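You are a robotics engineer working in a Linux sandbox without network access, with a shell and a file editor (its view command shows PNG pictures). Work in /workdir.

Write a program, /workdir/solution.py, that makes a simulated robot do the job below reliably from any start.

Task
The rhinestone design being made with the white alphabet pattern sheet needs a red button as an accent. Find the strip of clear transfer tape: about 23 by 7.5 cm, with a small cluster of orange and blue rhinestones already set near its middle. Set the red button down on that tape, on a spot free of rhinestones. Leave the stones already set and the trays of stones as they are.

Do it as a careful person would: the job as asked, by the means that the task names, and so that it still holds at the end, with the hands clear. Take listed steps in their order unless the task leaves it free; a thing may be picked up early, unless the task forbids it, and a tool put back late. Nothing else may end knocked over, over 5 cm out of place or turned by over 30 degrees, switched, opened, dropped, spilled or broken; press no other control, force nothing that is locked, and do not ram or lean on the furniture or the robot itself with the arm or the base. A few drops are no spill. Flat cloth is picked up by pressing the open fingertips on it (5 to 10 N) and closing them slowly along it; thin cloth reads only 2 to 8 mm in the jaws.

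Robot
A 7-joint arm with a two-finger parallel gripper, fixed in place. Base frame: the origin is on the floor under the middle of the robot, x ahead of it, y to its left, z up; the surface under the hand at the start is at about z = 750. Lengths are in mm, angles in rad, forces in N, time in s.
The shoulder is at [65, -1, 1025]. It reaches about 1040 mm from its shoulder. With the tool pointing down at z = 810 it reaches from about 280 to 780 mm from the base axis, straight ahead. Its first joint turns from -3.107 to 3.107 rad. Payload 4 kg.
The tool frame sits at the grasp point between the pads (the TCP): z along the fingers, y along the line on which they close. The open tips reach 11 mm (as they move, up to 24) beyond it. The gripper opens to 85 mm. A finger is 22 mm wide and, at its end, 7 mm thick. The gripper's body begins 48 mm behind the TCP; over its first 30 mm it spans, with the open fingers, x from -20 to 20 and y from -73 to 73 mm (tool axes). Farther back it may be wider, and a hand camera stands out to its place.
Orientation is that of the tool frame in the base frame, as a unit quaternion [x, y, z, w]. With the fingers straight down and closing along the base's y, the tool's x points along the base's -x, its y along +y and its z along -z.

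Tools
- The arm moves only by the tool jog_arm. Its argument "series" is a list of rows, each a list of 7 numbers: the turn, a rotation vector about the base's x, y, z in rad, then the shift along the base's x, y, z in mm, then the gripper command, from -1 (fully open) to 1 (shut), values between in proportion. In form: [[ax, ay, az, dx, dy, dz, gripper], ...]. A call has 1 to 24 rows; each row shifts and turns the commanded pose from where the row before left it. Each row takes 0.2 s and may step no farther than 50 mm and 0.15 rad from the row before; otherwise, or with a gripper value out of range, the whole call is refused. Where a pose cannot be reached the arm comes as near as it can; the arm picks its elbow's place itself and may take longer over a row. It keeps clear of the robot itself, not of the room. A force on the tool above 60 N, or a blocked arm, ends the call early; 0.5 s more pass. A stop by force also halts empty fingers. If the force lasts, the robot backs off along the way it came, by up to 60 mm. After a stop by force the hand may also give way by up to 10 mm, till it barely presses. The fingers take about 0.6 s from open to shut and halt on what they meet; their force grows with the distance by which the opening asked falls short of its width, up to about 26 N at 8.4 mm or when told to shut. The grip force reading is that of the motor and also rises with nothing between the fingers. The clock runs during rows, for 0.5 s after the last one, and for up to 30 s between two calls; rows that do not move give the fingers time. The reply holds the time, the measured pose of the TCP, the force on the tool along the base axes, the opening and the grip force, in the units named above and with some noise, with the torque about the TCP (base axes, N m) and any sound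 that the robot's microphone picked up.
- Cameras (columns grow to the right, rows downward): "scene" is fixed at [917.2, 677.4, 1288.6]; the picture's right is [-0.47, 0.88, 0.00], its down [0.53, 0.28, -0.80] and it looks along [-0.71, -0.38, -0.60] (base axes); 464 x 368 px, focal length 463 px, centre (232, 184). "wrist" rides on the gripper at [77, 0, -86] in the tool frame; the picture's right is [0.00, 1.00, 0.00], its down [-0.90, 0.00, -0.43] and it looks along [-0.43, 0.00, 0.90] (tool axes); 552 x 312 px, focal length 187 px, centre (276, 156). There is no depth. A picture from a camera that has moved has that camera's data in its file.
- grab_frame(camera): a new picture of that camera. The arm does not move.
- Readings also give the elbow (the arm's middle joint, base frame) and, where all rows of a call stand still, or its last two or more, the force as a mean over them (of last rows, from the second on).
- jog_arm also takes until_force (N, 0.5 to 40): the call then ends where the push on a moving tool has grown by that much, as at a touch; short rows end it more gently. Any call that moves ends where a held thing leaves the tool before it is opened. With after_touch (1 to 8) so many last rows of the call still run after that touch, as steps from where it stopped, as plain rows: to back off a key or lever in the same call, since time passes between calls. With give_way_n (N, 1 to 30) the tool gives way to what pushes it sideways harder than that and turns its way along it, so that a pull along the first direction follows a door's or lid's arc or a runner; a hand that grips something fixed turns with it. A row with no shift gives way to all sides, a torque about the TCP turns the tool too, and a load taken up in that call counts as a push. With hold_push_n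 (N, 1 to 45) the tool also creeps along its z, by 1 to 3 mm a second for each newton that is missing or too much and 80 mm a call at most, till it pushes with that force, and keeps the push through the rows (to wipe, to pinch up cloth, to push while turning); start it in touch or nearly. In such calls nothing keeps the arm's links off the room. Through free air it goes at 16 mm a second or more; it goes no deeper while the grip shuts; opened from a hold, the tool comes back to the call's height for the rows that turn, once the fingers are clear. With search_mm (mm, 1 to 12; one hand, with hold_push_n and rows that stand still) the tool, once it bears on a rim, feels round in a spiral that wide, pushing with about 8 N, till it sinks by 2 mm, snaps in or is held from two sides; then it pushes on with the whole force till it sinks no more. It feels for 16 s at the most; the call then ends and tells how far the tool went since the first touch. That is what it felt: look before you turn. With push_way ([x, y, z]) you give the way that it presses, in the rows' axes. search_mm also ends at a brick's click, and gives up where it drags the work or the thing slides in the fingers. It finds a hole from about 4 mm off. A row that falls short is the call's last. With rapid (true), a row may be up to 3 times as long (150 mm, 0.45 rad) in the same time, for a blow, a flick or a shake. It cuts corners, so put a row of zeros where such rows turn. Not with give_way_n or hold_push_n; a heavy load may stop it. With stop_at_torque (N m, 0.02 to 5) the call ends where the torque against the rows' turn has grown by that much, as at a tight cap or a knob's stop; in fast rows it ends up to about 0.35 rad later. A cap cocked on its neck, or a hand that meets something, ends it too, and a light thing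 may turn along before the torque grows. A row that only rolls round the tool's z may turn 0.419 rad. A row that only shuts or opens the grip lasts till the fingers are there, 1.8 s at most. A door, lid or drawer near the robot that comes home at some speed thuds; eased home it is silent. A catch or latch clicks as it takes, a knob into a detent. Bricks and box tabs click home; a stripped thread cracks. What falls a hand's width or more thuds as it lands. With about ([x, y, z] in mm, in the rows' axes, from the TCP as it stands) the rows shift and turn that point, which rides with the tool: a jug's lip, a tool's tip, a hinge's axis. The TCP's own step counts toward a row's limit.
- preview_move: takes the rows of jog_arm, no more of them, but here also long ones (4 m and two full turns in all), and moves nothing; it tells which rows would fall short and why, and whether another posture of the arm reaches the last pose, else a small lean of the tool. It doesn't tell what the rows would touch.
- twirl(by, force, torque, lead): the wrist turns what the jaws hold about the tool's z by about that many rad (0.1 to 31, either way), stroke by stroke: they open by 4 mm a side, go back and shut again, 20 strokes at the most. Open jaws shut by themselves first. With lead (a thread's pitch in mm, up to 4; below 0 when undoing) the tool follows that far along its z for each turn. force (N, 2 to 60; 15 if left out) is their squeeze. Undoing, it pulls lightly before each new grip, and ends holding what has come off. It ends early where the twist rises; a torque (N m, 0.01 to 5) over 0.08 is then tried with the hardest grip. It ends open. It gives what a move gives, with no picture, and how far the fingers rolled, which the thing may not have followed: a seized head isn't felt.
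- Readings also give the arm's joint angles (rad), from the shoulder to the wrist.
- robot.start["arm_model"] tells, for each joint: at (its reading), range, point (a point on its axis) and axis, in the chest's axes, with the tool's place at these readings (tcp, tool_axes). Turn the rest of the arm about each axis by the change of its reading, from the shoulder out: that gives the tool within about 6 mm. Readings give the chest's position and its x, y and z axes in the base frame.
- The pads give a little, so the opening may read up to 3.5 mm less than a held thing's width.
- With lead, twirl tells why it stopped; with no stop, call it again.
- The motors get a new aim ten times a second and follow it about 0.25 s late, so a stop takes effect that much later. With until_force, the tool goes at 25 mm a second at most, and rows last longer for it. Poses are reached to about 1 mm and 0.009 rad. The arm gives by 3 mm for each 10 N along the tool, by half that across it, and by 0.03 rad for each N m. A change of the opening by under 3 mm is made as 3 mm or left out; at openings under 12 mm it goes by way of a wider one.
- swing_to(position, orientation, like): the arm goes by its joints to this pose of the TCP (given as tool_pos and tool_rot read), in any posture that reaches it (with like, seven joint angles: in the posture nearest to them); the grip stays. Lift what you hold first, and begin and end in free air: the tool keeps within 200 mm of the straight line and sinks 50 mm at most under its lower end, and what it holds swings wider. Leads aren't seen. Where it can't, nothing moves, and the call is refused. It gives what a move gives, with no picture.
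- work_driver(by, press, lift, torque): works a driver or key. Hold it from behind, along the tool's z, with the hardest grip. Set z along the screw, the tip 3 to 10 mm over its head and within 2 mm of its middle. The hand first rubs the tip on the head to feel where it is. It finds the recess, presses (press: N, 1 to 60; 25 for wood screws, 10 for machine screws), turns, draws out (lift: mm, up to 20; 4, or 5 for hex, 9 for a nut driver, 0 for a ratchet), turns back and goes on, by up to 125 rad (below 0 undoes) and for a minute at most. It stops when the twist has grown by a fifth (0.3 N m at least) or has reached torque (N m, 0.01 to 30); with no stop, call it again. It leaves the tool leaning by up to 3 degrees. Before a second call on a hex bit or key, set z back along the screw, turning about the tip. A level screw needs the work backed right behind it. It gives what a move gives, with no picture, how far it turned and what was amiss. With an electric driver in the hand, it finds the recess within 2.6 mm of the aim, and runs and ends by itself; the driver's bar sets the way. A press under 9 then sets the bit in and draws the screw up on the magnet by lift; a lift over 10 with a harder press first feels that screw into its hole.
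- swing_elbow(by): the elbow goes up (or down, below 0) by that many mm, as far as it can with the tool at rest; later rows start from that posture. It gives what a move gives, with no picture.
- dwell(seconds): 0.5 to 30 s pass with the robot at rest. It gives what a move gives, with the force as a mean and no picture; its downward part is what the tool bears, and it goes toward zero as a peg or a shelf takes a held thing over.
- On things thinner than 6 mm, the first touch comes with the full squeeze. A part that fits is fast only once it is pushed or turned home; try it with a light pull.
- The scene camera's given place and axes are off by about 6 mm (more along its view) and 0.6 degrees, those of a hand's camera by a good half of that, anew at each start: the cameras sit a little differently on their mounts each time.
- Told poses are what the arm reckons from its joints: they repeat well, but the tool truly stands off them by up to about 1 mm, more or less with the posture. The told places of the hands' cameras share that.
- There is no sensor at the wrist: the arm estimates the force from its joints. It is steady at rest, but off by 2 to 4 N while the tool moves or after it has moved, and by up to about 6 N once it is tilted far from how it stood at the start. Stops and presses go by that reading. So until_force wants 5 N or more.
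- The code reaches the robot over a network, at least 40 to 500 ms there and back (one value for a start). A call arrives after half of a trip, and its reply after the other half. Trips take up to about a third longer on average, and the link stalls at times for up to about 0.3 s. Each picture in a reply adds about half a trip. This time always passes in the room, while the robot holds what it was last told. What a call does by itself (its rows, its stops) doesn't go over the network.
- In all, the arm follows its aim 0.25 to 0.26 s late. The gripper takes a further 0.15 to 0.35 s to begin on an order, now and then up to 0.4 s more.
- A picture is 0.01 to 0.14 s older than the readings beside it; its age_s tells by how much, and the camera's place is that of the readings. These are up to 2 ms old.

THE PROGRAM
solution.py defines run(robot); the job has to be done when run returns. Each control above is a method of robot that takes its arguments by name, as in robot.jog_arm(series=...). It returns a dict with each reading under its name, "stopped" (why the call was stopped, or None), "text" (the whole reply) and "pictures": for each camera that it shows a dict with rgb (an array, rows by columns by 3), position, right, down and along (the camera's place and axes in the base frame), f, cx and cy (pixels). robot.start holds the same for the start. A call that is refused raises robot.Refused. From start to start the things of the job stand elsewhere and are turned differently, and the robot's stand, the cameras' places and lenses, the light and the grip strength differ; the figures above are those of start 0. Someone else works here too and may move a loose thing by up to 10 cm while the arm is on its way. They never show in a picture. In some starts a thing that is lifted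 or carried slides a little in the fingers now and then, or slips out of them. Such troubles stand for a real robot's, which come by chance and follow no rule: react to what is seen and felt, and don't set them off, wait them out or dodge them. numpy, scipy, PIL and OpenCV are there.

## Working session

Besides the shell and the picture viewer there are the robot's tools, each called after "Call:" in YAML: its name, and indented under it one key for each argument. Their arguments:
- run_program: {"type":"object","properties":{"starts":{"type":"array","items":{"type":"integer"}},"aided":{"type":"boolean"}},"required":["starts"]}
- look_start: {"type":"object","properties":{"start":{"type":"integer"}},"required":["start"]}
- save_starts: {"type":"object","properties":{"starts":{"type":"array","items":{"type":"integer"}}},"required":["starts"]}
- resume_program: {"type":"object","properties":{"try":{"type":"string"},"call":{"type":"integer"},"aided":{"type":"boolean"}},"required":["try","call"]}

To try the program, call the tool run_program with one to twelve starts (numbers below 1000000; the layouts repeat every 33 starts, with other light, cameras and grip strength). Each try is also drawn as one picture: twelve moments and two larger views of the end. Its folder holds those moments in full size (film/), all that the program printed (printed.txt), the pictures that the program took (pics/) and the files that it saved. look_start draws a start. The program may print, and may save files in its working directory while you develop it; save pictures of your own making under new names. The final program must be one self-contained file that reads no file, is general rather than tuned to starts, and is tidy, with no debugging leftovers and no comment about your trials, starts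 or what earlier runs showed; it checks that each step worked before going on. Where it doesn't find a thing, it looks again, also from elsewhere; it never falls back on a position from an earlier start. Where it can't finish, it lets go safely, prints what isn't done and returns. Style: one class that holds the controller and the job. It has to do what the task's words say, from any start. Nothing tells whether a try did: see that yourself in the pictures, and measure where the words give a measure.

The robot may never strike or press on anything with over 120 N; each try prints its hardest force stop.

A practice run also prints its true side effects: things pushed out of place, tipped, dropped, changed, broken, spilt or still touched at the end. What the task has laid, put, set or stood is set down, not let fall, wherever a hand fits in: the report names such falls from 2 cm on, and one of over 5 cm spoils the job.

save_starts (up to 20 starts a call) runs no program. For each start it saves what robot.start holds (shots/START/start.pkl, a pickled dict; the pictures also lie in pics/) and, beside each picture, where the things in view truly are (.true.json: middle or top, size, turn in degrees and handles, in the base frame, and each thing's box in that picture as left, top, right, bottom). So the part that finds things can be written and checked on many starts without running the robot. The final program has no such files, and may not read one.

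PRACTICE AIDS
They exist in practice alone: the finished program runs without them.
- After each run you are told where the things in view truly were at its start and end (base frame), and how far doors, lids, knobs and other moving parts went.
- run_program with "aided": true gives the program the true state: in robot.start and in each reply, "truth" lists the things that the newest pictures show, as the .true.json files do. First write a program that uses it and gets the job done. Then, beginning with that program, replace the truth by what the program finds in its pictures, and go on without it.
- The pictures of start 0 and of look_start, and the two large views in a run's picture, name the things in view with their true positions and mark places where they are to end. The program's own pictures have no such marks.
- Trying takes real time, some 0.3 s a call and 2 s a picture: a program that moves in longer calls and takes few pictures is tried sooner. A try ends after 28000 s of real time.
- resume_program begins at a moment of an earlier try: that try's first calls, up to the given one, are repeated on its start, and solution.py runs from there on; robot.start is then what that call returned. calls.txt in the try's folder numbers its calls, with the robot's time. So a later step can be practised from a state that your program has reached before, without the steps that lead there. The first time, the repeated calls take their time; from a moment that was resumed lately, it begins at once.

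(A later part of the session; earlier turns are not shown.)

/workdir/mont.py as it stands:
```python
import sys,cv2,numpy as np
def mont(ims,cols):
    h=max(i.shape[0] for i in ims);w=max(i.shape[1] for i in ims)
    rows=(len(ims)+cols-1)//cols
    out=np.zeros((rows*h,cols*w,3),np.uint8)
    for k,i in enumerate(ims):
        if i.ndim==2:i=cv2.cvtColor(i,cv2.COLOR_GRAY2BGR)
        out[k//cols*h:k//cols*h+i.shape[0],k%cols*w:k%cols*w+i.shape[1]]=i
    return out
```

View /workdir/v/a.png

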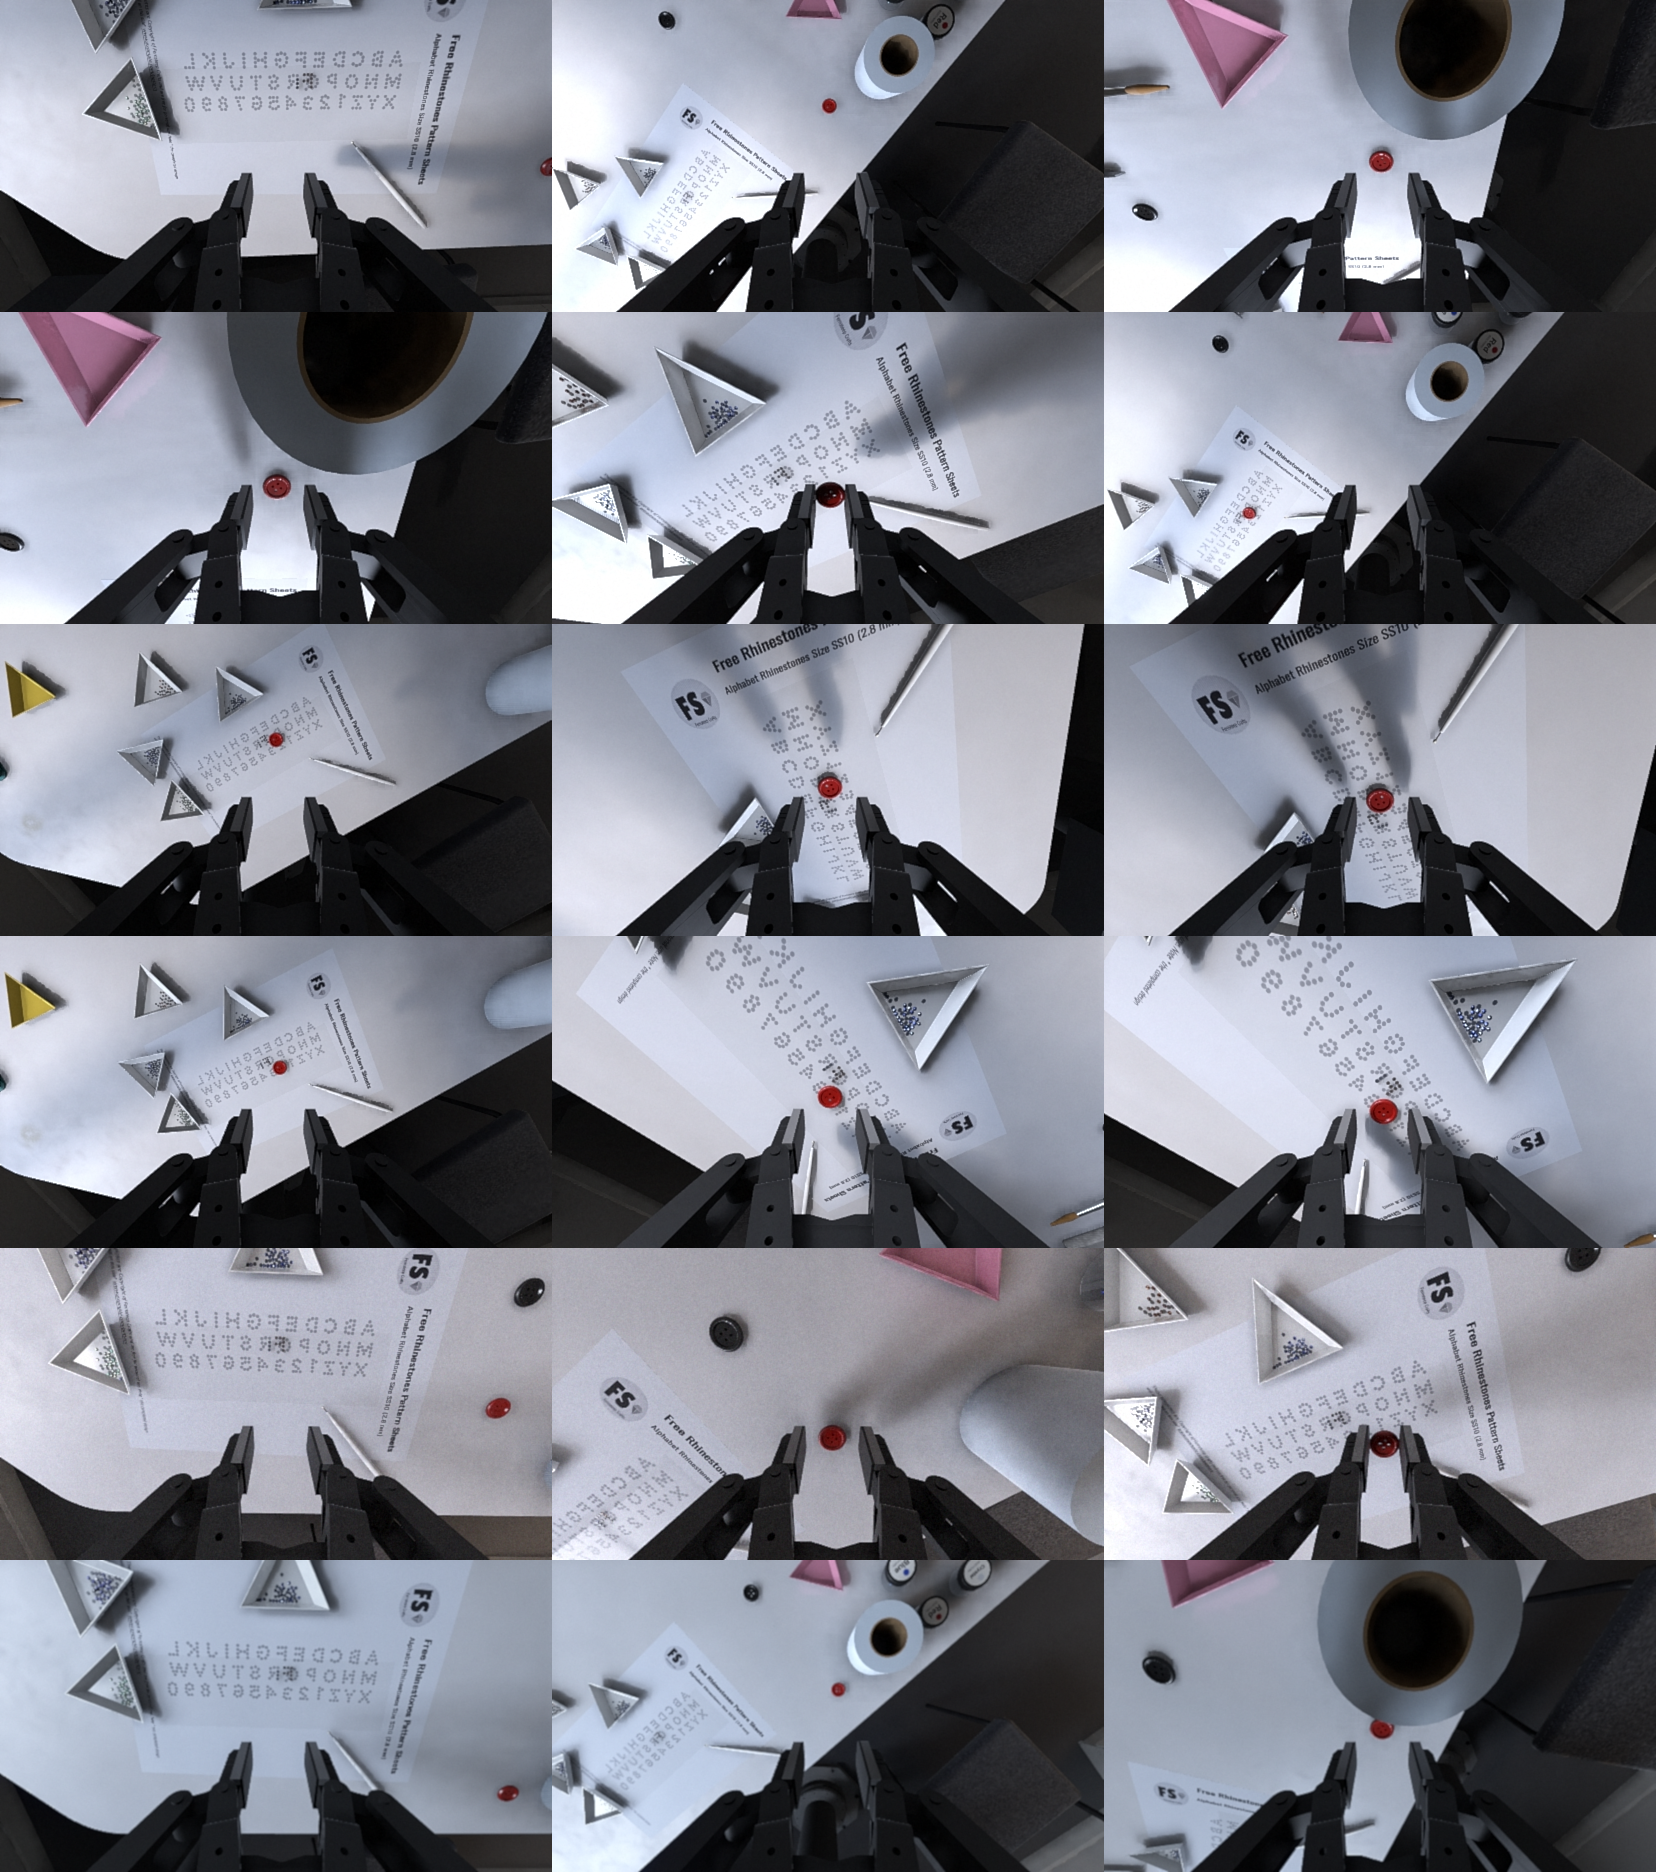

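```bash
cd /workdir && wc -l solution.py && cat solution.py | sed -n 1,330p
```

```text
719 solution.py
"""Set the red button down on the clear transfer tape, on a spot free of rhinestones.

Lengths are in mm, angles in rad. A place is an (x, y) on the table in the base frame, a
height is measured from the table top. A pose is (x, y, z, yaw, lean) of the TCP: yaw is the
heading of the hand's camera side, and lean tips the fingers toward that heading.
"""
from types import SimpleNamespace

import cv2
import numpy as np
from scipy.spatial import cKDTree
from scipy.spatial.transform import Rotation


class ButtonOnTape:
    """Finds the tape and the button in pictures, then picks, carries and sets down."""

    # The things.
    TABLE_Z = 750.0
    BUTTON_RADIUS = 11.0
    BUTTON_THICKNESS = 4.0
    TAPE_LENGTH = 228.0
    TAPE_WIDTHS = (62.0, 80.0)
    ALPHABET_SIZE = (196.0, 48.0)
    ROLL_RADIUS = 37.0
    ROLL_HEIGHT = 68.0

    # The hand.
    OPENING = 36.0
    RELEASE_OPENING = 30.0
    FINGER_HALF_WIDTH = 11.0
    FINGER_OUTLINE = 8.7        # where the fingertip's outline lies along the tool's x
    MAX_LEAN = 0.5

    # Heights of the fingertips.
    TRAVEL_HEIGHT = 110.0
    CARRY_HEIGHT = 35.0
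    PINCH_HEIGHT = 0.6

    ATTEMPTS = 8

    def __init__(self, robot):
        self.robot = robot
        self.reading = start = robot.start
        joints = np.array(start["arm_model"]["point"]) + start["chest position"]
        self.shoulder = np.array([joints[0, 0], joints[0, 1], joints[1, 2]])
        self.reach = sum(np.linalg.norm(joints[i + 2] - joints[i]) for i in (1, 3)) - 8.0
        self.hand_length = np.linalg.norm(joints[5] - start["tool_pos"])
        self.take_measured_pose()
        self.camera_mount = self.turn.inv().apply(
            start["pictures"]["wrist"]["position"] - self.aim[:3])
        self.mount_error = np.zeros(3)
        self.mount_contrast = 0.25
        self.grip = -1.0
        self.tape = self.button = self.roll = self.grasp = None

    # ------------------------------------------------------------------ geometry

    @staticmethod
    def direction(angle):
        return np.array([np.cos(angle), np.sin(angle)])

    @classmethod
    def axes(cls, angle):
        """Rows: the unit vectors along and across a heading."""
        return np.array([cls.direction(angle), cls.direction(angle + np.pi / 2)])

    @staticmethod
    def tip_length(opening):
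        """How far the fingertips stand beyond the TCP; they swing on a parallelogram."""
        return np.sqrt(57.5 ** 2 - (opening / 2 - 5.5) ** 2) - 33.0

    @staticmethod
    def project(picture, points):
        """Column and row of points; those behind the camera fall outside the picture."""
        rays = points - picture["position"]
        depth = rays @ picture["along"]
        scale = picture["f"] / np.maximum(depth, 1.0)
        cols = picture["cx"] - 0.5 + scale * (rays @ picture["right"])
        rows = picture["cy"] - 0.5 + scale * (rays @ picture["down"])
        return np.where(depth > 1.0, cols, -1.0), rows

    @staticmethod
    def rays(picture, cols, rows):
        """Lines of sight through pixels, scaled to unit depth."""
        right = (np.asarray(cols) + 0.5 - picture["cx"]) / picture["f"]
        down = (np.asarray(rows) + 0.5 - picture["cy"]) / picture["f"]
        return (picture["along"] + np.multiply.outer(right, picture["right"])
                + np.multiply.outer(down, picture["down"]))

    def top_view(self, picture, centre, angle, half_size, pitch, height=0.0):
        """The picture's log brightness, redrawn as a map of a level plane."""
        u, v = (np.arange(-round(h / pitch), round(h / pitch) + 1) * pitch for h in half_size)
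        local = np.stack(np.meshgrid(u, v), axis=-1)
        places = centre + local @ self.axes(angle)
        level = np.full(places.shape[:2] + (1,), self.TABLE_Z + height)
        cols, rows = self.project(picture, np.concatenate([places, level], axis=-1))
        grey = np.log(picture["rgb"].astype(np.float32).mean(axis=2) + 8.0)
        seen = (cols >= 0) & (rows >= 0) & (cols <= grey.shape[1] - 1) & (rows <= grey.shape[0] - 1)
        shade = cv2.remap(grey - np.float32(np.percentile(grey, 90)),
                          np.clip(cols, -1, 9999).astype(np.float32),
                          np.clip(rows, -1, 9999).astype(np.float32),
                          cv2.INTER_LINEAR, borderMode=cv2.BORDER_REPLICATE)
        return SimpleNamespace(shade=shade, seen=seen, places=places, local=local, u=u, v=v,
                               pitch=pitch, rows=rows)

    @staticmethod
    def disc(diameter, pitch):
        size = 2 * round(diameter / pitch / 2) + 1
        return cv2.getStructuringElement(cv2.MORPH_ELLIPSE, (size, size))

    @staticmethod
    def blur(image, sigma, pitch):
        return cv2.GaussianBlur(image.astype(np.float32), (0, 0), sigma / pitch)

    def ink(self, view, size=12.0):
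        """How much darker small marks are than the ground about them, and that ground."""
        shade = self.blur(view.shade, 0.6, view.pitch)
        ground = cv2.morphologyEx(shade, cv2.MORPH_CLOSE, self.disc(size, view.pitch))
        return ground - shade, ground

    # ---------------------------------------------------------------- perception

    def see_buttons(self, picture, tolerance=0.4):
        """Places of the deep red, round, button-sized things in a picture, best first."""
        rgb = picture["rgb"].astype(np.float32)
        grey = rgb.mean(axis=2)
        white = np.median(rgb[grey >= np.percentile(grey, 75)], axis=0)
        rgb *= 200.0 / np.maximum(white, 1.0)
        red = (rgb[..., 0] - rgb[..., 1:].max(axis=2)) / (rgb[..., 0] + 25.0)
        count, labels, stats, _ = cv2.connectedComponentsWithStats((red > 0.22).astype(np.uint8))
        found = []
        for label in range(1, count):
            if stats[label, cv2.CC_STAT_AREA] < 15:
                continue
            blob = labels == label
            redness = np.percentile(red[blob], 80)
            rows, cols = np.nonzero(blob & (red > 0.5 * redness))
            rays = self.rays(picture, cols, rows)
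            if redness < 0.38 or rays[:, 2].max() > -0.1:
                continue
            depth = (self.TABLE_Z + self.BUTTON_THICKNESS / 2 - picture["position"][2]) / rays[:, 2]
            points = (picture["position"] + depth[:, None] * rays)[:, :2]
            weights = depth ** 3
            place = np.average(points, axis=0, weights=weights)
            sizes = 2 * np.sqrt(np.abs(np.linalg.eigvalsh(np.cov(points.T, aweights=weights))))
            misfit = np.abs(np.log(sizes / self.BUTTON_RADIUS + 1e-3)).max()
            if misfit < tolerance:
                found.append((misfit - redness, place))
        return [place for _, place in sorted(found, key=lambda item: item[0])]

    def see_alphabet(self, picture, centre, half_size):
        """The block of dotted letters: a long, evenly marked patch with blank paper beside it."""
        view = self.top_view(picture, centre, 0.0, (half_size, half_size), 1.5)
        ink, ground = self.ink(view, 14.0)
        marked = np.clip((self.blur(np.minimum(ink, 0.3), 4.0, view.pitch) - 0.025) / 0.035, 0, 1)
        marked[ground < -0.9] = -0.5
        marked[~view.seen] = 0.3
        pitch = 2 * view.pitch
        marked, places = marked[::2, ::2], view.places[::2, ::2]
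        length, width = self.ALPHABET_SIZE
        span = np.arange(-40, 41) * pitch
        grid = np.stack(np.meshgrid(span, span), axis=-1)
        best = None
        for angle in np.arange(0, np.pi, np.pi / 60):
            u, v = np.moveaxis(np.abs(grid @ self.axes(angle).T), -1, 0)
            inside = (u < length / 2) & (v < width / 2)
            beside = (u < length / 2 + 12) & (v < width / 2 + 22) & ~(
                (u < length / 2 + 4) & (v < width / 2 + 6))
            score = (cv2.filter2D(marked, -1, (inside / inside.sum()).astype(np.float32))
                     - cv2.filter2D(np.abs(marked), -1, (beside / beside.sum()).astype(np.float32)))
            peak = np.unravel_index(score.argmax(), score.shape)
            if best is None or score[peak] > best.score:
                best = SimpleNamespace(score=float(score[peak]), centre=places[peak], angle=angle)
        return best

    def brightness_steps(self, view, axis):
        """Sharp, faint rises of the bare paper's brightness along an axis of the map.

        Gives the rise and a weight that is zero where print or things are in the way.
        """
        ink, ground = self.ink(view)
        bare = (view.seen & (ground > -1.0) & (ink < 0.06)).astype(np.uint8)
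        bare = cv2.erode(bare, np.ones((3, 3), np.uint8)).astype(np.float32)

        def band(near, far):
            reach = round(max(abs(near), abs(far)) / view.pitch)
            offsets = np.arange(-reach, reach + 1) * view.pitch
            kernel = np.outer((offsets >= near) & (offsets <= far), np.ones(round(4 / view.pitch)))
            kernel = (kernel if axis == 0 else kernel.T).astype(np.float32) / kernel.sum()
            share = cv2.filter2D(bare, -1, kernel)
            return cv2.filter2D(bare * view.shade, -1, kernel) / np.maximum(share, 1e-3), share

        (high, high_share), (low, low_share) = band(0.5, 3.0), band(-3.0, -0.5)
        weight = np.clip(2 * np.minimum(high_share, low_share) - 0.6, 0, 1)
        rise = high - low
        size = (round(4 / view.pitch), 2 * round(10 / view.pitch) + 1)[::1 if axis == 0 else -1]
        slope = cv2.blur(rise * weight, size) / np.maximum(cv2.blur(weight, size), 1e-3)
        return np.clip(rise - slope, -0.02, 0.02) / 0.02, weight

    def see_tape(self, picture, near):
        """The tape as a slightly darker strip with two long, straight, parallel edges."""
        def edges(angle):
            view = self.top_view(picture, near.centre, angle, (150, 90), 0.75)
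            rise, weight = self.brightness_steps(view, 0)
            profile = (rise * weight).sum(axis=1) / (weight.sum(axis=1) + 60)
            gap = view.v[None, :] - view.v[:, None]
            fits = (gap >= self.TAPE_WIDTHS[0]) & (gap <= self.TAPE_WIDTHS[1])
            pair = np.sqrt(np.outer(np.maximum(-profile, 0), np.maximum(profile, 0))) * fits
            low, high = np.unravel_index(pair.argmax(), pair.shape)
            return SimpleNamespace(score=float(pair[low, high]), angle=angle, view=view, low=low,
                                   high=high, along=(rise * weight)[high] - (rise * weight)[low])

        fit = max(map(edges, near.angle + np.radians(np.arange(-12, 12.1, 0.75))),
                  key=lambda fit: fit.score)
        view = fit.view
        rise, weight = (a[fit.low + 4:fit.high - 3] for a in self.brightness_steps(view, 1))
        ends = cv2.dilate(np.abs((rise * weight).sum(axis=0))[None], np.ones((1, 5)))[0]
        half = round(self.TAPE_LENGTH / 2 / view.pitch)
        middles = np.arange(half, len(view.u) - half)
        support = [(fit.along[m - half:m + half] - 0.2).sum() + ends[m - half] + ends[m + half]
                   for m in middles]
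        offset = [view.u[middles[np.argmax(support)]], (view.v[fit.low] + view.v[fit.high]) / 2]
        return SimpleNamespace(score=fit.score, angle=fit.angle,
                               centre=near.centre + offset @ self.axes(fit.angle),
                               width=view.v[fit.high] - view.v[fit.low])

    def see_marks(self, picture, tape, alphabet):
        """Places of stones and other things on and about the tape; print does not count."""
        view = self.top_view(picture, tape.centre, tape.angle, (150, 70), 0.75)
        ink = self.blur(self.ink(view)[0], 0.6, view.pitch)
        from_letters = np.abs((view.places - alphabet.centre) @ self.axes(alphabet.angle).T)
        printed = (from_letters < np.array(self.ALPHABET_SIZE) / 2 + [12, 8]).all(axis=2)
        dots = view.seen & printed & (ink > 0.08) & (ink == cv2.dilate(ink, self.disc(3, view.pitch)))
        if dots.sum() < 20:
            return np.empty((0, 2))
        limit = np.median(ink[dots]) * np.where(printed, 1.55, 0.6)
        return view.places[view.seen & (ink > limit)]

    def see_pattern(self, picture, tape):
        """The marks on the tape as a small map, and where that map is valid."""
        view = self.top_view(picture, tape.centre, tape.angle, (105, 55), 1.0)
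        ink, ground = self.ink(view)
        valid = cv2.erode((view.seen & (ground > -0.9)).astype(np.uint8), self.disc(8, 1.0)) > 0
        return self.blur(np.minimum(ink, 0.6), 1.5, 1.0), valid

    def tape_unmoved(self, picture):
        """Whether the marks on the tape still lie where they lay when it was found."""
        old, old_valid = self.tape.pattern
        new, new_valid = self.see_pattern(picture, self.tape)
        best = 0.0
        for shift in np.ndindex(15, 15):
            shift = np.array(shift) - 7
            both = old_valid & np.roll(new_valid, shift, axis=(0, 1))
            if both.sum() > 3000:
                best = max(best, np.corrcoef(old[both], np.roll(new, shift, axis=(0, 1))[both])[0, 1])
        print("match", round(best, 2))
        return best > 0.6

    def see_roll(self, picture, near):
        """The roll of tape, the one tall thing about: a dark core in a bright ring."""
        view = self.top_view(picture, near, 0.0, (280, 280), 2.0, self.ROLL_HEIGHT)
        span = np.arange(-17, 18) * view.pitch
        radius = np.hypot(*np.meshgrid(span, span))

        def share(mask, kernel):
            return cv2.filter2D(mask.astype(np.float32), -1, (kernel / kernel.sum()).astype(np.float32))

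        core, ring = radius < 16, (radius > 22) & (radius < 33)
        dark, bright = view.seen & (view.shade < -0.8), view.seen & (view.shade > -0.7)
        score = (share(dark, core) - 2 * share(bright, core)
                 + share(bright, ring) - 2 * share(dark, ring))
        peak = np.unravel_index(score.argmax(), score.shape)
        return view.places[peak] if score[peak] > 1.5 else None

    def see_clutter(self, picture, button):
        """Places round the button that differ from the bare table, with their weights."""
        view = self.top_view(picture, button, 0.0, (110, 110), 1.5)
        smooth = cv2.medianBlur(np.clip(200 + 80 * view.shade, 0, 255).astype(np.uint8), 31)
        contrast = np.abs(view.shade - (smooth - 200.0) / 80)
        _, labels, stats, _ = cv2.connectedComponentsWithStats((view.shade < -0.9).astype(np.uint8))
        floor = (labels > 0) & (stats[labels, cv2.CC_STAT_AREA] * view.pitch ** 2 > 3000)
        floor = cv2.dilate(floor.astype(np.uint8), self.disc(8, view.pitch)) > 0
        distance = np.linalg.norm(view.local, axis=2)
        things = (view.seen & ~floor & (contrast > 0.12)
                  & (distance > self.BUTTON_RADIUS + 6) & (distance < 65))
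        return view.places[things], np.minimum(contrast[things], 0.5) * view.pitch ** 2

    def calibrate_camera(self, picture):
        """Finds the open fingertips in a picture, which tells how the camera sits on the hand."""
        tool, turn = np.array(self.reading["tool_pos"]), Rotation.from_quat(self.reading["tool_rot"])
        half, tip = self.reading["gripper_width"] / 2, self.tip_length(self.OPENING)
        grey = picture["rgb"].astype(np.float32).mean(axis=2)
        grey /= np.percentile(grey, 90)
        shifts = np.stack(np.meshgrid(*[np.arange(-18, 18.1, 0.5)] * 2), axis=-1).reshape(-1, 1, 2)

        def brightness(points):
            pixels = np.column_stack(self.project(picture, tool + turn.apply(points)))
            spots = (pixels + shifts).astype(np.float32)
            return cv2.remap(grey, spots[..., 0], spots[..., 1], cv2.INTER_LINEAR).mean(axis=1)

        found, contrast = [], np.inf
        for side in (-1, 1):
            front = np.array([[self.FINGER_OUTLINE, side * (half + y), tip] for y in range(1, 7)])
            inner = np.array([[x, side * half, tip] for x in range(-7, 8, 2)])
            edges = np.array([brightness(line + out) - brightness(line - out)
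                              for line, out in ((front, [1, 0, 0]), (inner, [0, -side, 0]))])
            best = edges.sum(axis=0).argmax()
            found.append(shifts[best, 0])
            contrast = min(contrast, edges[:, best].min())
        if contrast < self.mount_contrast or (np.abs(found[0] - found[1]) > [7, 2]).any():
            return
        middle = np.array([self.FINGER_OUTLINE, 0, tip])
        pixel = np.array(self.project(picture, tool + turn.apply(middle))) + np.mean(found, axis=0)
        ray = turn.inv().apply(self.rays(picture, *pixel))
        camera = turn.inv().apply(picture["position"] - tool)
        self.mount_error = middle - (camera + ray * (tip - camera[2]) / ray[2])
        self.mount_contrast = contrast

    def look(self, camera="wrist"):
        """A new picture; the hand camera's place is corrected for its mount."""
        reply = self.robot.grab_frame(camera=camera)
        if self.tape is None and camera == "wrist": print(list(reply))
        picture = dict(reply["pictures"][camera])
        if camera == "wrist":
            if abs(self.reading["gripper_width"] - self.OPENING) < 3:
                self.calibrate_camera(picture)
            picture["position"] = picture["position"] + self.turn.apply(self.mount_error)
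        return picture
```

```bash
cd /workdir && cat solution.py | sed -n 331,800p; cat util.py
```

```text
    # --------------------------------------------------------------------- poses

    def bearing(self, place):
        """The heading from the arm's first joint to a place."""
        return np.arctan2(place[1] - self.shoulder[1], place[0] - self.shoulder[0])

    @staticmethod
    def wrap(angle):
        return (angle + np.pi) % (2 * np.pi) - np.pi

    @staticmethod
    def attitude(yaw, lean):
        return Rotation.from_euler("ZYX", [yaw, -lean, np.pi])

    def reachable(self, pose):
        wrist = pose[:3] - self.attitude(*pose[3:]).apply([0, 0, self.hand_length])
        return np.linalg.norm(wrist - self.shoulder) <= self.reach

    def camera_pose(self, place, height, yaw, lean):
        """The pose with the camera above a place, leaning more if it is far away."""
        for lean in np.arange(lean, 0.9, 0.03):
            camera = np.array([*place, self.TABLE_Z + height])
            pose = np.array([*(camera - self.attitude(yaw, lean).apply(self.camera_mount)), yaw, lean])
            if self.reachable(pose):
                return pose
        return None

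    def pinch_pose(self, place, height, yaw, lean, opening=OPENING):
        """The pose with the pinch above a place and the fingers' lowest corner at a height.

        Leaning fingers reach the button only near that corner, so the pinch moves toward it.
        """
        turn, tip = self.attitude(yaw, lean), self.tip_length(opening)
        pinch = turn.apply([-min(7.0, 50 * lean), 0, tip])
        corner = turn.apply([-self.FINGER_HALF_WIDTH, 0, tip])
        return np.array([*(place - pinch[:2]), self.TABLE_Z + height - corner[2], yaw, lean])

    def tip_height(self):
        """The measured height of the fingers' lowest corner."""
        corner = self.turn.apply(
            [-self.FINGER_HALF_WIDTH, 0, self.tip_length(self.reading["gripper_width"])])
        return self.reading["tool_pos"][2] + corner[2] - self.TABLE_Z

    def least_lean(self, place, yaw):
        """The least lean at which the fingers work at a place, or None."""
        for lean in np.arange(0, self.MAX_LEAN, 0.01):
            if self.reachable(self.pinch_pose(place, self.CARRY_HEIGHT, yaw, lean)):
                return lean
        return None

    def path(self, start, end, step):
        """Poses from one to another, round the base and within the last joint's range."""
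        def polar(pose):
            bearing = self.bearing(pose)
            return np.array([np.linalg.norm(pose[:2] - self.shoulder[:2]), bearing, pose[2],
                             self.wrap(pose[3] - bearing), pose[4]])

        first, last = polar(start), polar(end)
        roll = self.reading["joint angles"][6]
        if abs(first[3]) > 2.0 and first[3] * roll < -2.0:
            first[3] += 2 * np.pi * np.sign(roll)
        change = last - first
        length = np.linalg.norm(change[:3] * [1, max(first[0], last[0]), 1])
        turn = np.hypot(change[1] + change[3], change[4])
        count = int(max(length / step, turn / 0.13)) + 1
        return [np.array([*(self.shoulder[:2] + radius * self.direction(bearing)), z, bearing + yaw, lean])
                for radius, bearing, z, yaw, lean in np.linspace(first, last, count + 1)[1:]]

    def roll_clearance(self, pose):
        """The gap between the hand, which widens from its tips up, and the roll of tape."""
        if self.roll is None:
            return np.inf
        tip = self.tip_length(self.OPENING)
        hand = [[x * (12 + 0.12 * up), y * (25 + 0.47 * up), tip - up]
                for up in range(0, 101, 10) for x in (-1, 1) for y in np.linspace(-1, 1, 7)]
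        points = pose[:3] + self.attitude(*pose[3:]).apply(hand)
        low = points[points[:, 2] < self.TABLE_Z + self.ROLL_HEIGHT + 8]
        return np.linalg.norm(low[:, :2] - self.roll, axis=1).min(initial=np.inf) - self.ROLL_RADIUS

    # -------------------------------------------------------------------- motion

    def take_measured_pose(self):
        self.turn = Rotation.from_quat(self.reading["tool_rot"])
        yaw, pitch, _ = self.turn.as_euler("ZYX")
        self.aim = np.array([*self.reading["tool_pos"], yaw, -pitch])

    def move(self, pose, step=40.0, **options):
        """Moves to a pose. False if the move was stopped or fell short."""
        rows = []
        for waypoint in self.path(self.aim, pose, step) + [pose]:
            turn = self.attitude(*waypoint[3:])
            row = [*(turn * self.turn.inv()).as_rotvec(), *(waypoint - self.aim)[:3], self.grip]
            rows.append([float(value) for value in row])
            self.aim, self.turn = np.array(waypoint), turn
        for first in range(0, len(rows), 24):
            self.reading = self.robot.jog_arm(series=rows[first:first + 24], **options)
            if self.reading["stopped"]:
                print("stopped", self.reading["stopped"], self.reading["tool_pos"])
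                break
        if self.reading["stopped"] or np.linalg.norm(self.aim[:3] - self.reading["tool_pos"]) > 6:
            if options:
                self.aim[2] = self.reading["tool_pos"][2]
            else:
                print("short", self.aim, self.reading["tool_pos"])
                self.take_measured_pose()
            return False
        return True

    def shift_height(self, by, step=10.0, **options):
        return self.move(self.aim + [0, 0, by, 0, 0], step, **options)

    def rise(self):
        """Goes straight up to the travel height, leaning as much as the reach asks."""
        missing = self.TRAVEL_HEIGHT - self.tip_height()
        if missing > 3:
            pose = self.aim + [0, 0, missing, 0, 0]
            while not self.reachable(pose) and pose[4] < 0.9:
                pose[4] += 0.01
            self.move(pose, 25.0)

    def travel(self, pose):
        """Goes to a pose over the top of the things on the table."""
        self.rise()
        above = pose.copy()
        above[2] = max(pose[2], self.TABLE_Z + self.TRAVEL_HEIGHT + self.tip_length(self.OPENING))
        while not self.reachable(above) and above[4] < 0.9:
            above[4] += 0.01
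        return self.move(above) and (above[2] == pose[2] or self.move(pose, 25.0))

    def set_opening(self, width):
        self.grip = 1 - 2 * width / 85.0
        self.reading = self.robot.jog_arm(series=[[0.0] * 6 + [self.grip]] * 2)

    def touch_down(self, expected):
        """Lowers the hand till it meets something. Gives the fingers' height there, or None."""
        previous = np.inf
        for _ in range(5):
            if self.shift_height(expected - 6 - self.tip_height(), 1.0, until_force=6):
                return None
            height = self.tip_height()
            if height < expected + 1.5 or height > previous - 0.5:
                return height
            previous = height
        return None

    def holding(self):
        return self.grip == 1 and 16 < self.reading["gripper_width"] < 26

    # ----------------------------------------------------------------- searching

    def sweep(self):
        """Places from which to look over the table, the nearest first."""
        here = self.bearing(self.aim)
        for bearing in sorted(np.radians(np.arange(-70, 111, 30)), key=lambda b: abs(b - here)):
            for radius in (480, 700):
                yield self.shoulder[:2] + radius * self.direction(bearing)

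    def overview(self, place):
        """A picture from high above a place, or None if the arm does not get there."""
        pose = self.camera_pose(place, 280, self.bearing(place), 0.25)
        return self.look() if pose is not None and self.travel(pose) else None

    def inspect_tape(self, alphabet):
        """Looks closely, from several sides if need be, for the tape over an alphabet."""
        for height, along, lean in ((180, 0, 0.15), (215, 40, 0.3), (180, -40, 0.0), (250, 0, 0.45)):
            bearing = self.bearing(alphabet.centre)
            yaw = bearing + self.wrap(2 * (alphabet.angle + np.pi / 2 - bearing)) / 2
            offset = along * self.direction(alphabet.angle) + height * (0.15 - lean) * self.direction(yaw)
            pose = self.camera_pose(alphabet.centre + offset, height, yaw, lean)
            if pose is None or not self.travel(pose):
                continue
            picture = self.look()
            alphabet = self.see_alphabet(picture, alphabet.centre, 200)
            if alphabet.score < 0.3:
                return False
            tape = self.see_tape(picture, alphabet)
            tape.marks = self.see_marks(picture, tape, alphabet)
            stones = (np.abs(self.on_tape(tape.marks, tape)) < [45, tape.width / 2]).all(axis=1)
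            print("tape", round(alphabet.score, 2), round(tape.score, 2), tape.centre.round(), round(np.degrees(tape.angle), 1), tape.width, stones.sum())
            if tape.score > 0.4 and 20 < stones.sum() < 900:
                tape.pattern, tape.viewpoint = self.see_pattern(picture, tape), pose
                self.tape = tape
                return True
        return False

    def find_tape(self):
        """Finds the alphabet from afar and the tape on it from near by."""
        def pictures():
            yield self.look("scene") if self.tape else self.robot.start["pictures"]["scene"]
            yield self.look()
            for place in self.sweep():
                yield self.overview(place)

        for picture in filter(None, pictures()):
            alphabet = self.see_alphabet(picture, self.shoulder[:2] + [250, 150], 780)
            if alphabet.score > 0.45 and self.inspect_tape(alphabet):
                return
        raise RuntimeError("the transfer tape was not found")

    def find_button(self):
        """Finds the button, and gives a picture from straight above it."""
        def guesses():
            if self.button is not None:
                yield self.button
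            yield from self.see_buttons(self.look("scene"))
            yield self.tape.centre
            yield from self.sweep()

        for place in guesses():
            for _ in range(3):
                picture = self.overview(place)
                buttons = self.see_buttons(picture) if picture else []
                if not buttons:
                    break
                self.button = buttons[0]
                if np.linalg.norm(self.button - place) < 35:
                    return picture
                place = self.button
        raise RuntimeError("the red button was not found")

    # ------------------------------------------------------------------ planning

    def on_tape(self, places, tape):
        """Places in the tape's own axes, from its middle."""
        return (places - tape.centre) @ self.axes(tape.angle).T

    def choose_spot(self):
        """A spot on the tape's middle line with room for the fingers, near the button's side."""
        local = np.stack(np.meshgrid(np.arange(-76, 77, 2), np.arange(-6, 7, 2)), axis=-1).reshape(-1, 2)
        spots = self.tape.centre + local @ self.axes(self.tape.angle)
        room = cKDTree(self.tape.marks).query(spots)[0]
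        merit = (np.minimum(room, 33) - 0.3 * np.abs(local[:, 1]) - 0.08 * np.abs(local[:, 0])
                 - 0.06 * np.linalg.norm(spots - self.button, axis=1))
        for index in np.argsort(-merit):
            if room[index] > 26 and self.least_lean(spots[index], self.bearing(spots[index])) is not None:
                return spots[index]
        raise RuntimeError("no free spot on the tape is within reach")

    def choose_grasp(self, picture, spot):
        """The yaw and lean that keep the hand clear of the button's neighbours."""
        roll = self.see_roll(picture, self.button)
        self.roll = self.roll if roll is None else roll
        places, weights = self.see_clutter(picture, self.button)
        lean_at_spot = self.least_lean(spot, self.bearing(spot))
        options = []
        for twist in np.radians(np.arange(-90, 91, 10)):
            yaw = self.bearing(self.button) + twist
            lean = self.least_lean(self.button, yaw)
            if lean is None:
                continue
            lean = max(lean, lean_at_spot)
            gap = self.roll_clearance(self.pinch_pose(self.button, 0, yaw, lean))
            outside = np.abs((places - self.button) @ self.axes(yaw).T) - [13, 30]
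            crowding = (weights * np.exp(-np.linalg.norm(np.maximum(outside, 0), axis=1) / 4)).sum()
            if gap > 2:
                cost = twist ** 2 + 12 * lean + 0.5 * crowding + 0.02 * max(25 - gap, 0) ** 2
                options.append((cost, yaw, lean, twist, gap, crowding))
        if not options:
            raise RuntimeError("the button lies where the hand cannot take it")
        print("grasp", self.button.round(1), np.round(min(options), 2), "roll", self.roll, "mount", self.mount_error.round(1), round(self.mount_contrast, 2))
        _, yaw, lean, *_ = min(options)
        return SimpleNamespace(yaw=yaw, lean=lean, table=0.0)

    # ------------------------------------------------------------------- the job

    def pick_up(self):
        """Comes down over the button under the camera's watch and pinches it by its rim."""
        def pose(height):
            return self.pinch_pose(self.button, height, self.grasp.yaw, self.grasp.lean)

        for height, go in ((self.CARRY_HEIGHT, self.travel), (12.0, self.move)):
            if not go(pose(height)):
                return False
            buttons = self.see_buttons(self.look(), 0.25)
            if not buttons:
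                return False
            drift, self.button = np.linalg.norm(buttons[0] - self.button), buttons[0]
            print("hover", height, self.button.round(1))
            if drift > 12:
                return False
        if not self.move(pose(7.0), 3.0):
            return False
        table = self.touch_down(0.0)
        print("table", table)
        if table is None or table > self.BUTTON_THICKNESS - 1.2:
            return False
        self.grasp.table = table
        growth = self.tip_length(2 * self.BUTTON_RADIUS) - self.tip_length(self.OPENING)
        for _ in range(4):
            error = table + self.PINCH_HEIGHT + growth - self.tip_height()
            if abs(error) < 0.35:
                break
            self.shift_height(error, 1.0)
        self.set_opening(0)
        print("pinched", self.reading["gripper_width"], round(self.tip_height() - table, 2))
        return self.holding() and self.shift_height(self.CARRY_HEIGHT, 8.0) and self.holding()

    def carry(self, place, yaw):
        """Carries the button to above a place, low unless the roll is in the way."""
        goal = self.pinch_pose(place, self.CARRY_HEIGHT, yaw, self.grasp.lean)
        least_gap = min(8.0, self.roll_clearance(self.aim) - 1)
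        blocked = any(self.roll_clearance(pose) < least_gap for pose in self.path(self.aim, goal, 10.0))
        arrived = self.travel(goal) if blocked else self.move(goal, 20.0)
        return arrived and self.holding()

    def set_down(self):
        """Lowers the button till it bears, then lets go and draws back."""
        expected = self.grasp.table + self.PINCH_HEIGHT
        if not self.shift_height(expected + 8 - self.tip_height(), 6.0) or not self.holding():
            return False
        height = self.touch_down(expected)
        print("set", height, self.reading["gripper_width"])
        if height is None or not self.holding():
            return False
        self.let_go()
        return True

    def let_go(self):
        self.set_opening(self.RELEASE_OPENING)
        self.shift_height(20.0, 5.0)
        self.set_opening(self.OPENING)

    def put_back(self):
        """Leaves the hand empty and open; a button still held goes back to where it lay."""
        if self.holding():
            self.carry(self.button, self.grasp.yaw)
            if self.holding() and not self.set_down() and self.holding():
                self.touch_down(self.grasp.table)
                self.let_go()
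        if self.grip == 1:
            self.let_go()
        self.rise()

    def placed_well(self):
        """Whether the button is seen to lie wholly on the tape and clear of the stones."""
        self.travel(self.tape.viewpoint)
        picture = self.look()
        if not self.tape_unmoved(picture):
            self.find_tape()
            picture = self.look()
        buttons = self.see_buttons(picture, 0.25)
        if not buttons:
            return False
        self.button = buttons[0]
        margin = (np.array([self.TAPE_LENGTH, self.tape.width]) / 2 - self.BUTTON_RADIUS
                  - np.abs(self.on_tape(self.button, self.tape)))
        distances = np.linalg.norm(self.tape.marks - self.button, axis=1)
        print("end", self.on_tape(self.button, self.tape).round(1), distances.min())
        return margin.min() > 4 and distances.min() > self.BUTTON_RADIUS + 3

    def attempt(self):
        """One go at the whole transfer, with a check after each step."""
        picture = self.find_button()
        spot = self.choose_spot()
        self.grasp = self.choose_grasp(picture, spot)
        if not self.pick_up() or not self.carry(spot, self.bearing(spot)):
            return False
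        if not self.tape_unmoved(self.look()):
            self.put_back()
            self.find_tape()
            return False
        if not self.set_down():
            return False
        self.button = spot
        return self.placed_well()

    def run(self):
        problem = "the button could not be set down on the tape"
        try:
            self.set_opening(self.OPENING)
            scene = self.robot.start["pictures"]["scene"]
            self.button = next(iter(self.see_buttons(scene)), None)
            if self.button is not None:
                self.roll = self.see_roll(scene, self.button)
            self.find_tape()
            for _ in range(self.ATTEMPTS):
                if self.attempt():
                    self.rise()
                    print("Done: the red button lies on the tape, clear of the rhinestones.")
                    return
                self.put_back()
        except (RuntimeError, self.robot.Refused) as error:
            problem = error
            self.put_back()
        print(f"Not done: {problem}.")


def run(robot):
    ButtonOnTape(robot).run()
import pickle,json,numpy as np,cv2
from mont import mont
def load(s):
    D=pickle.load(open(f'shots/{s}/start.pkl','rb'))
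    T=[]
    for c in ['scene','wrist']:
        for x in json.load(open(f'shots/{s}/pics/000_{c}.true.json'))['things']:
            if not any(y['name']==x['name'] and y['centre']==x['centre'] for y in T):T.append(x)
    return D,T
def get(T,n): return next((x for x in T if x['name']==n),None)
def proj(p,P):
    d=np.asarray(P,float)-np.asarray(p['position']);z=d@np.asarray(p['along'])
    return np.stack([p['cx']+p['f']*(d@np.asarray(p['right']))/z,p['cy']+p['f']*(d@np.asarray(p['down']))/z],-1)
def ortho(p,x0,x1,y0,y1,res,z=750):
    X,Y=np.meshgrid(np.arange(x0,x1,res),np.arange(y1,y0,-res))
    uv=proj(p,np.stack([X,Y,np.full_like(X,z,dtype=float)],-1)).astype(np.float32)-.5
    return cv2.remap(p['rgb'],uv[...,0],uv[...,1],cv2.INTER_CUBIC)
import glob,os
def runpics(d):
    out=[]
    for f in sorted(glob.glob(d+'/pics/*.png')):
        p=json.load(open(f[:-4]+'.json'));p={k:(np.array(v) if isinstance(v,list) else v) for k,v in p.items()}
        p['rgb']=cv2.imread(f)[...,::-1].copy();p['name']=os.path.basename(f)[:-4];out.append(p)
    return out
def frame_of(T):
    t=get(T,'transfer tape');o=np.array(t['own_corners']);u=o[0]-o[1]+o[3]-o[2];u/=np.linalg.norm(u)
    return o.mean(0),u,np.cross([0,0,1],u)
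def ortho2(p,c,u,hx,hy,res):
    v=np.cross([0,0,1],u)
    A,B=np.meshgrid(np.arange(-hx,hx,res),np.arange(hy,-hy,-res))
    uv=proj(p,c+A[...,None]*u+B[...,None]*v).astype(np.float32)-.5
    return cv2.remap(p['rgb'],uv[...,0],uv[...,1],cv2.INTER_LINEAR)
SS=[0,1,4,5,7,8,11,17,23,25,30,32]
from types import SimpleNamespace as NS
def job(D):
    import solution
    return solution.ButtonOnTape(NS(start=D))
```

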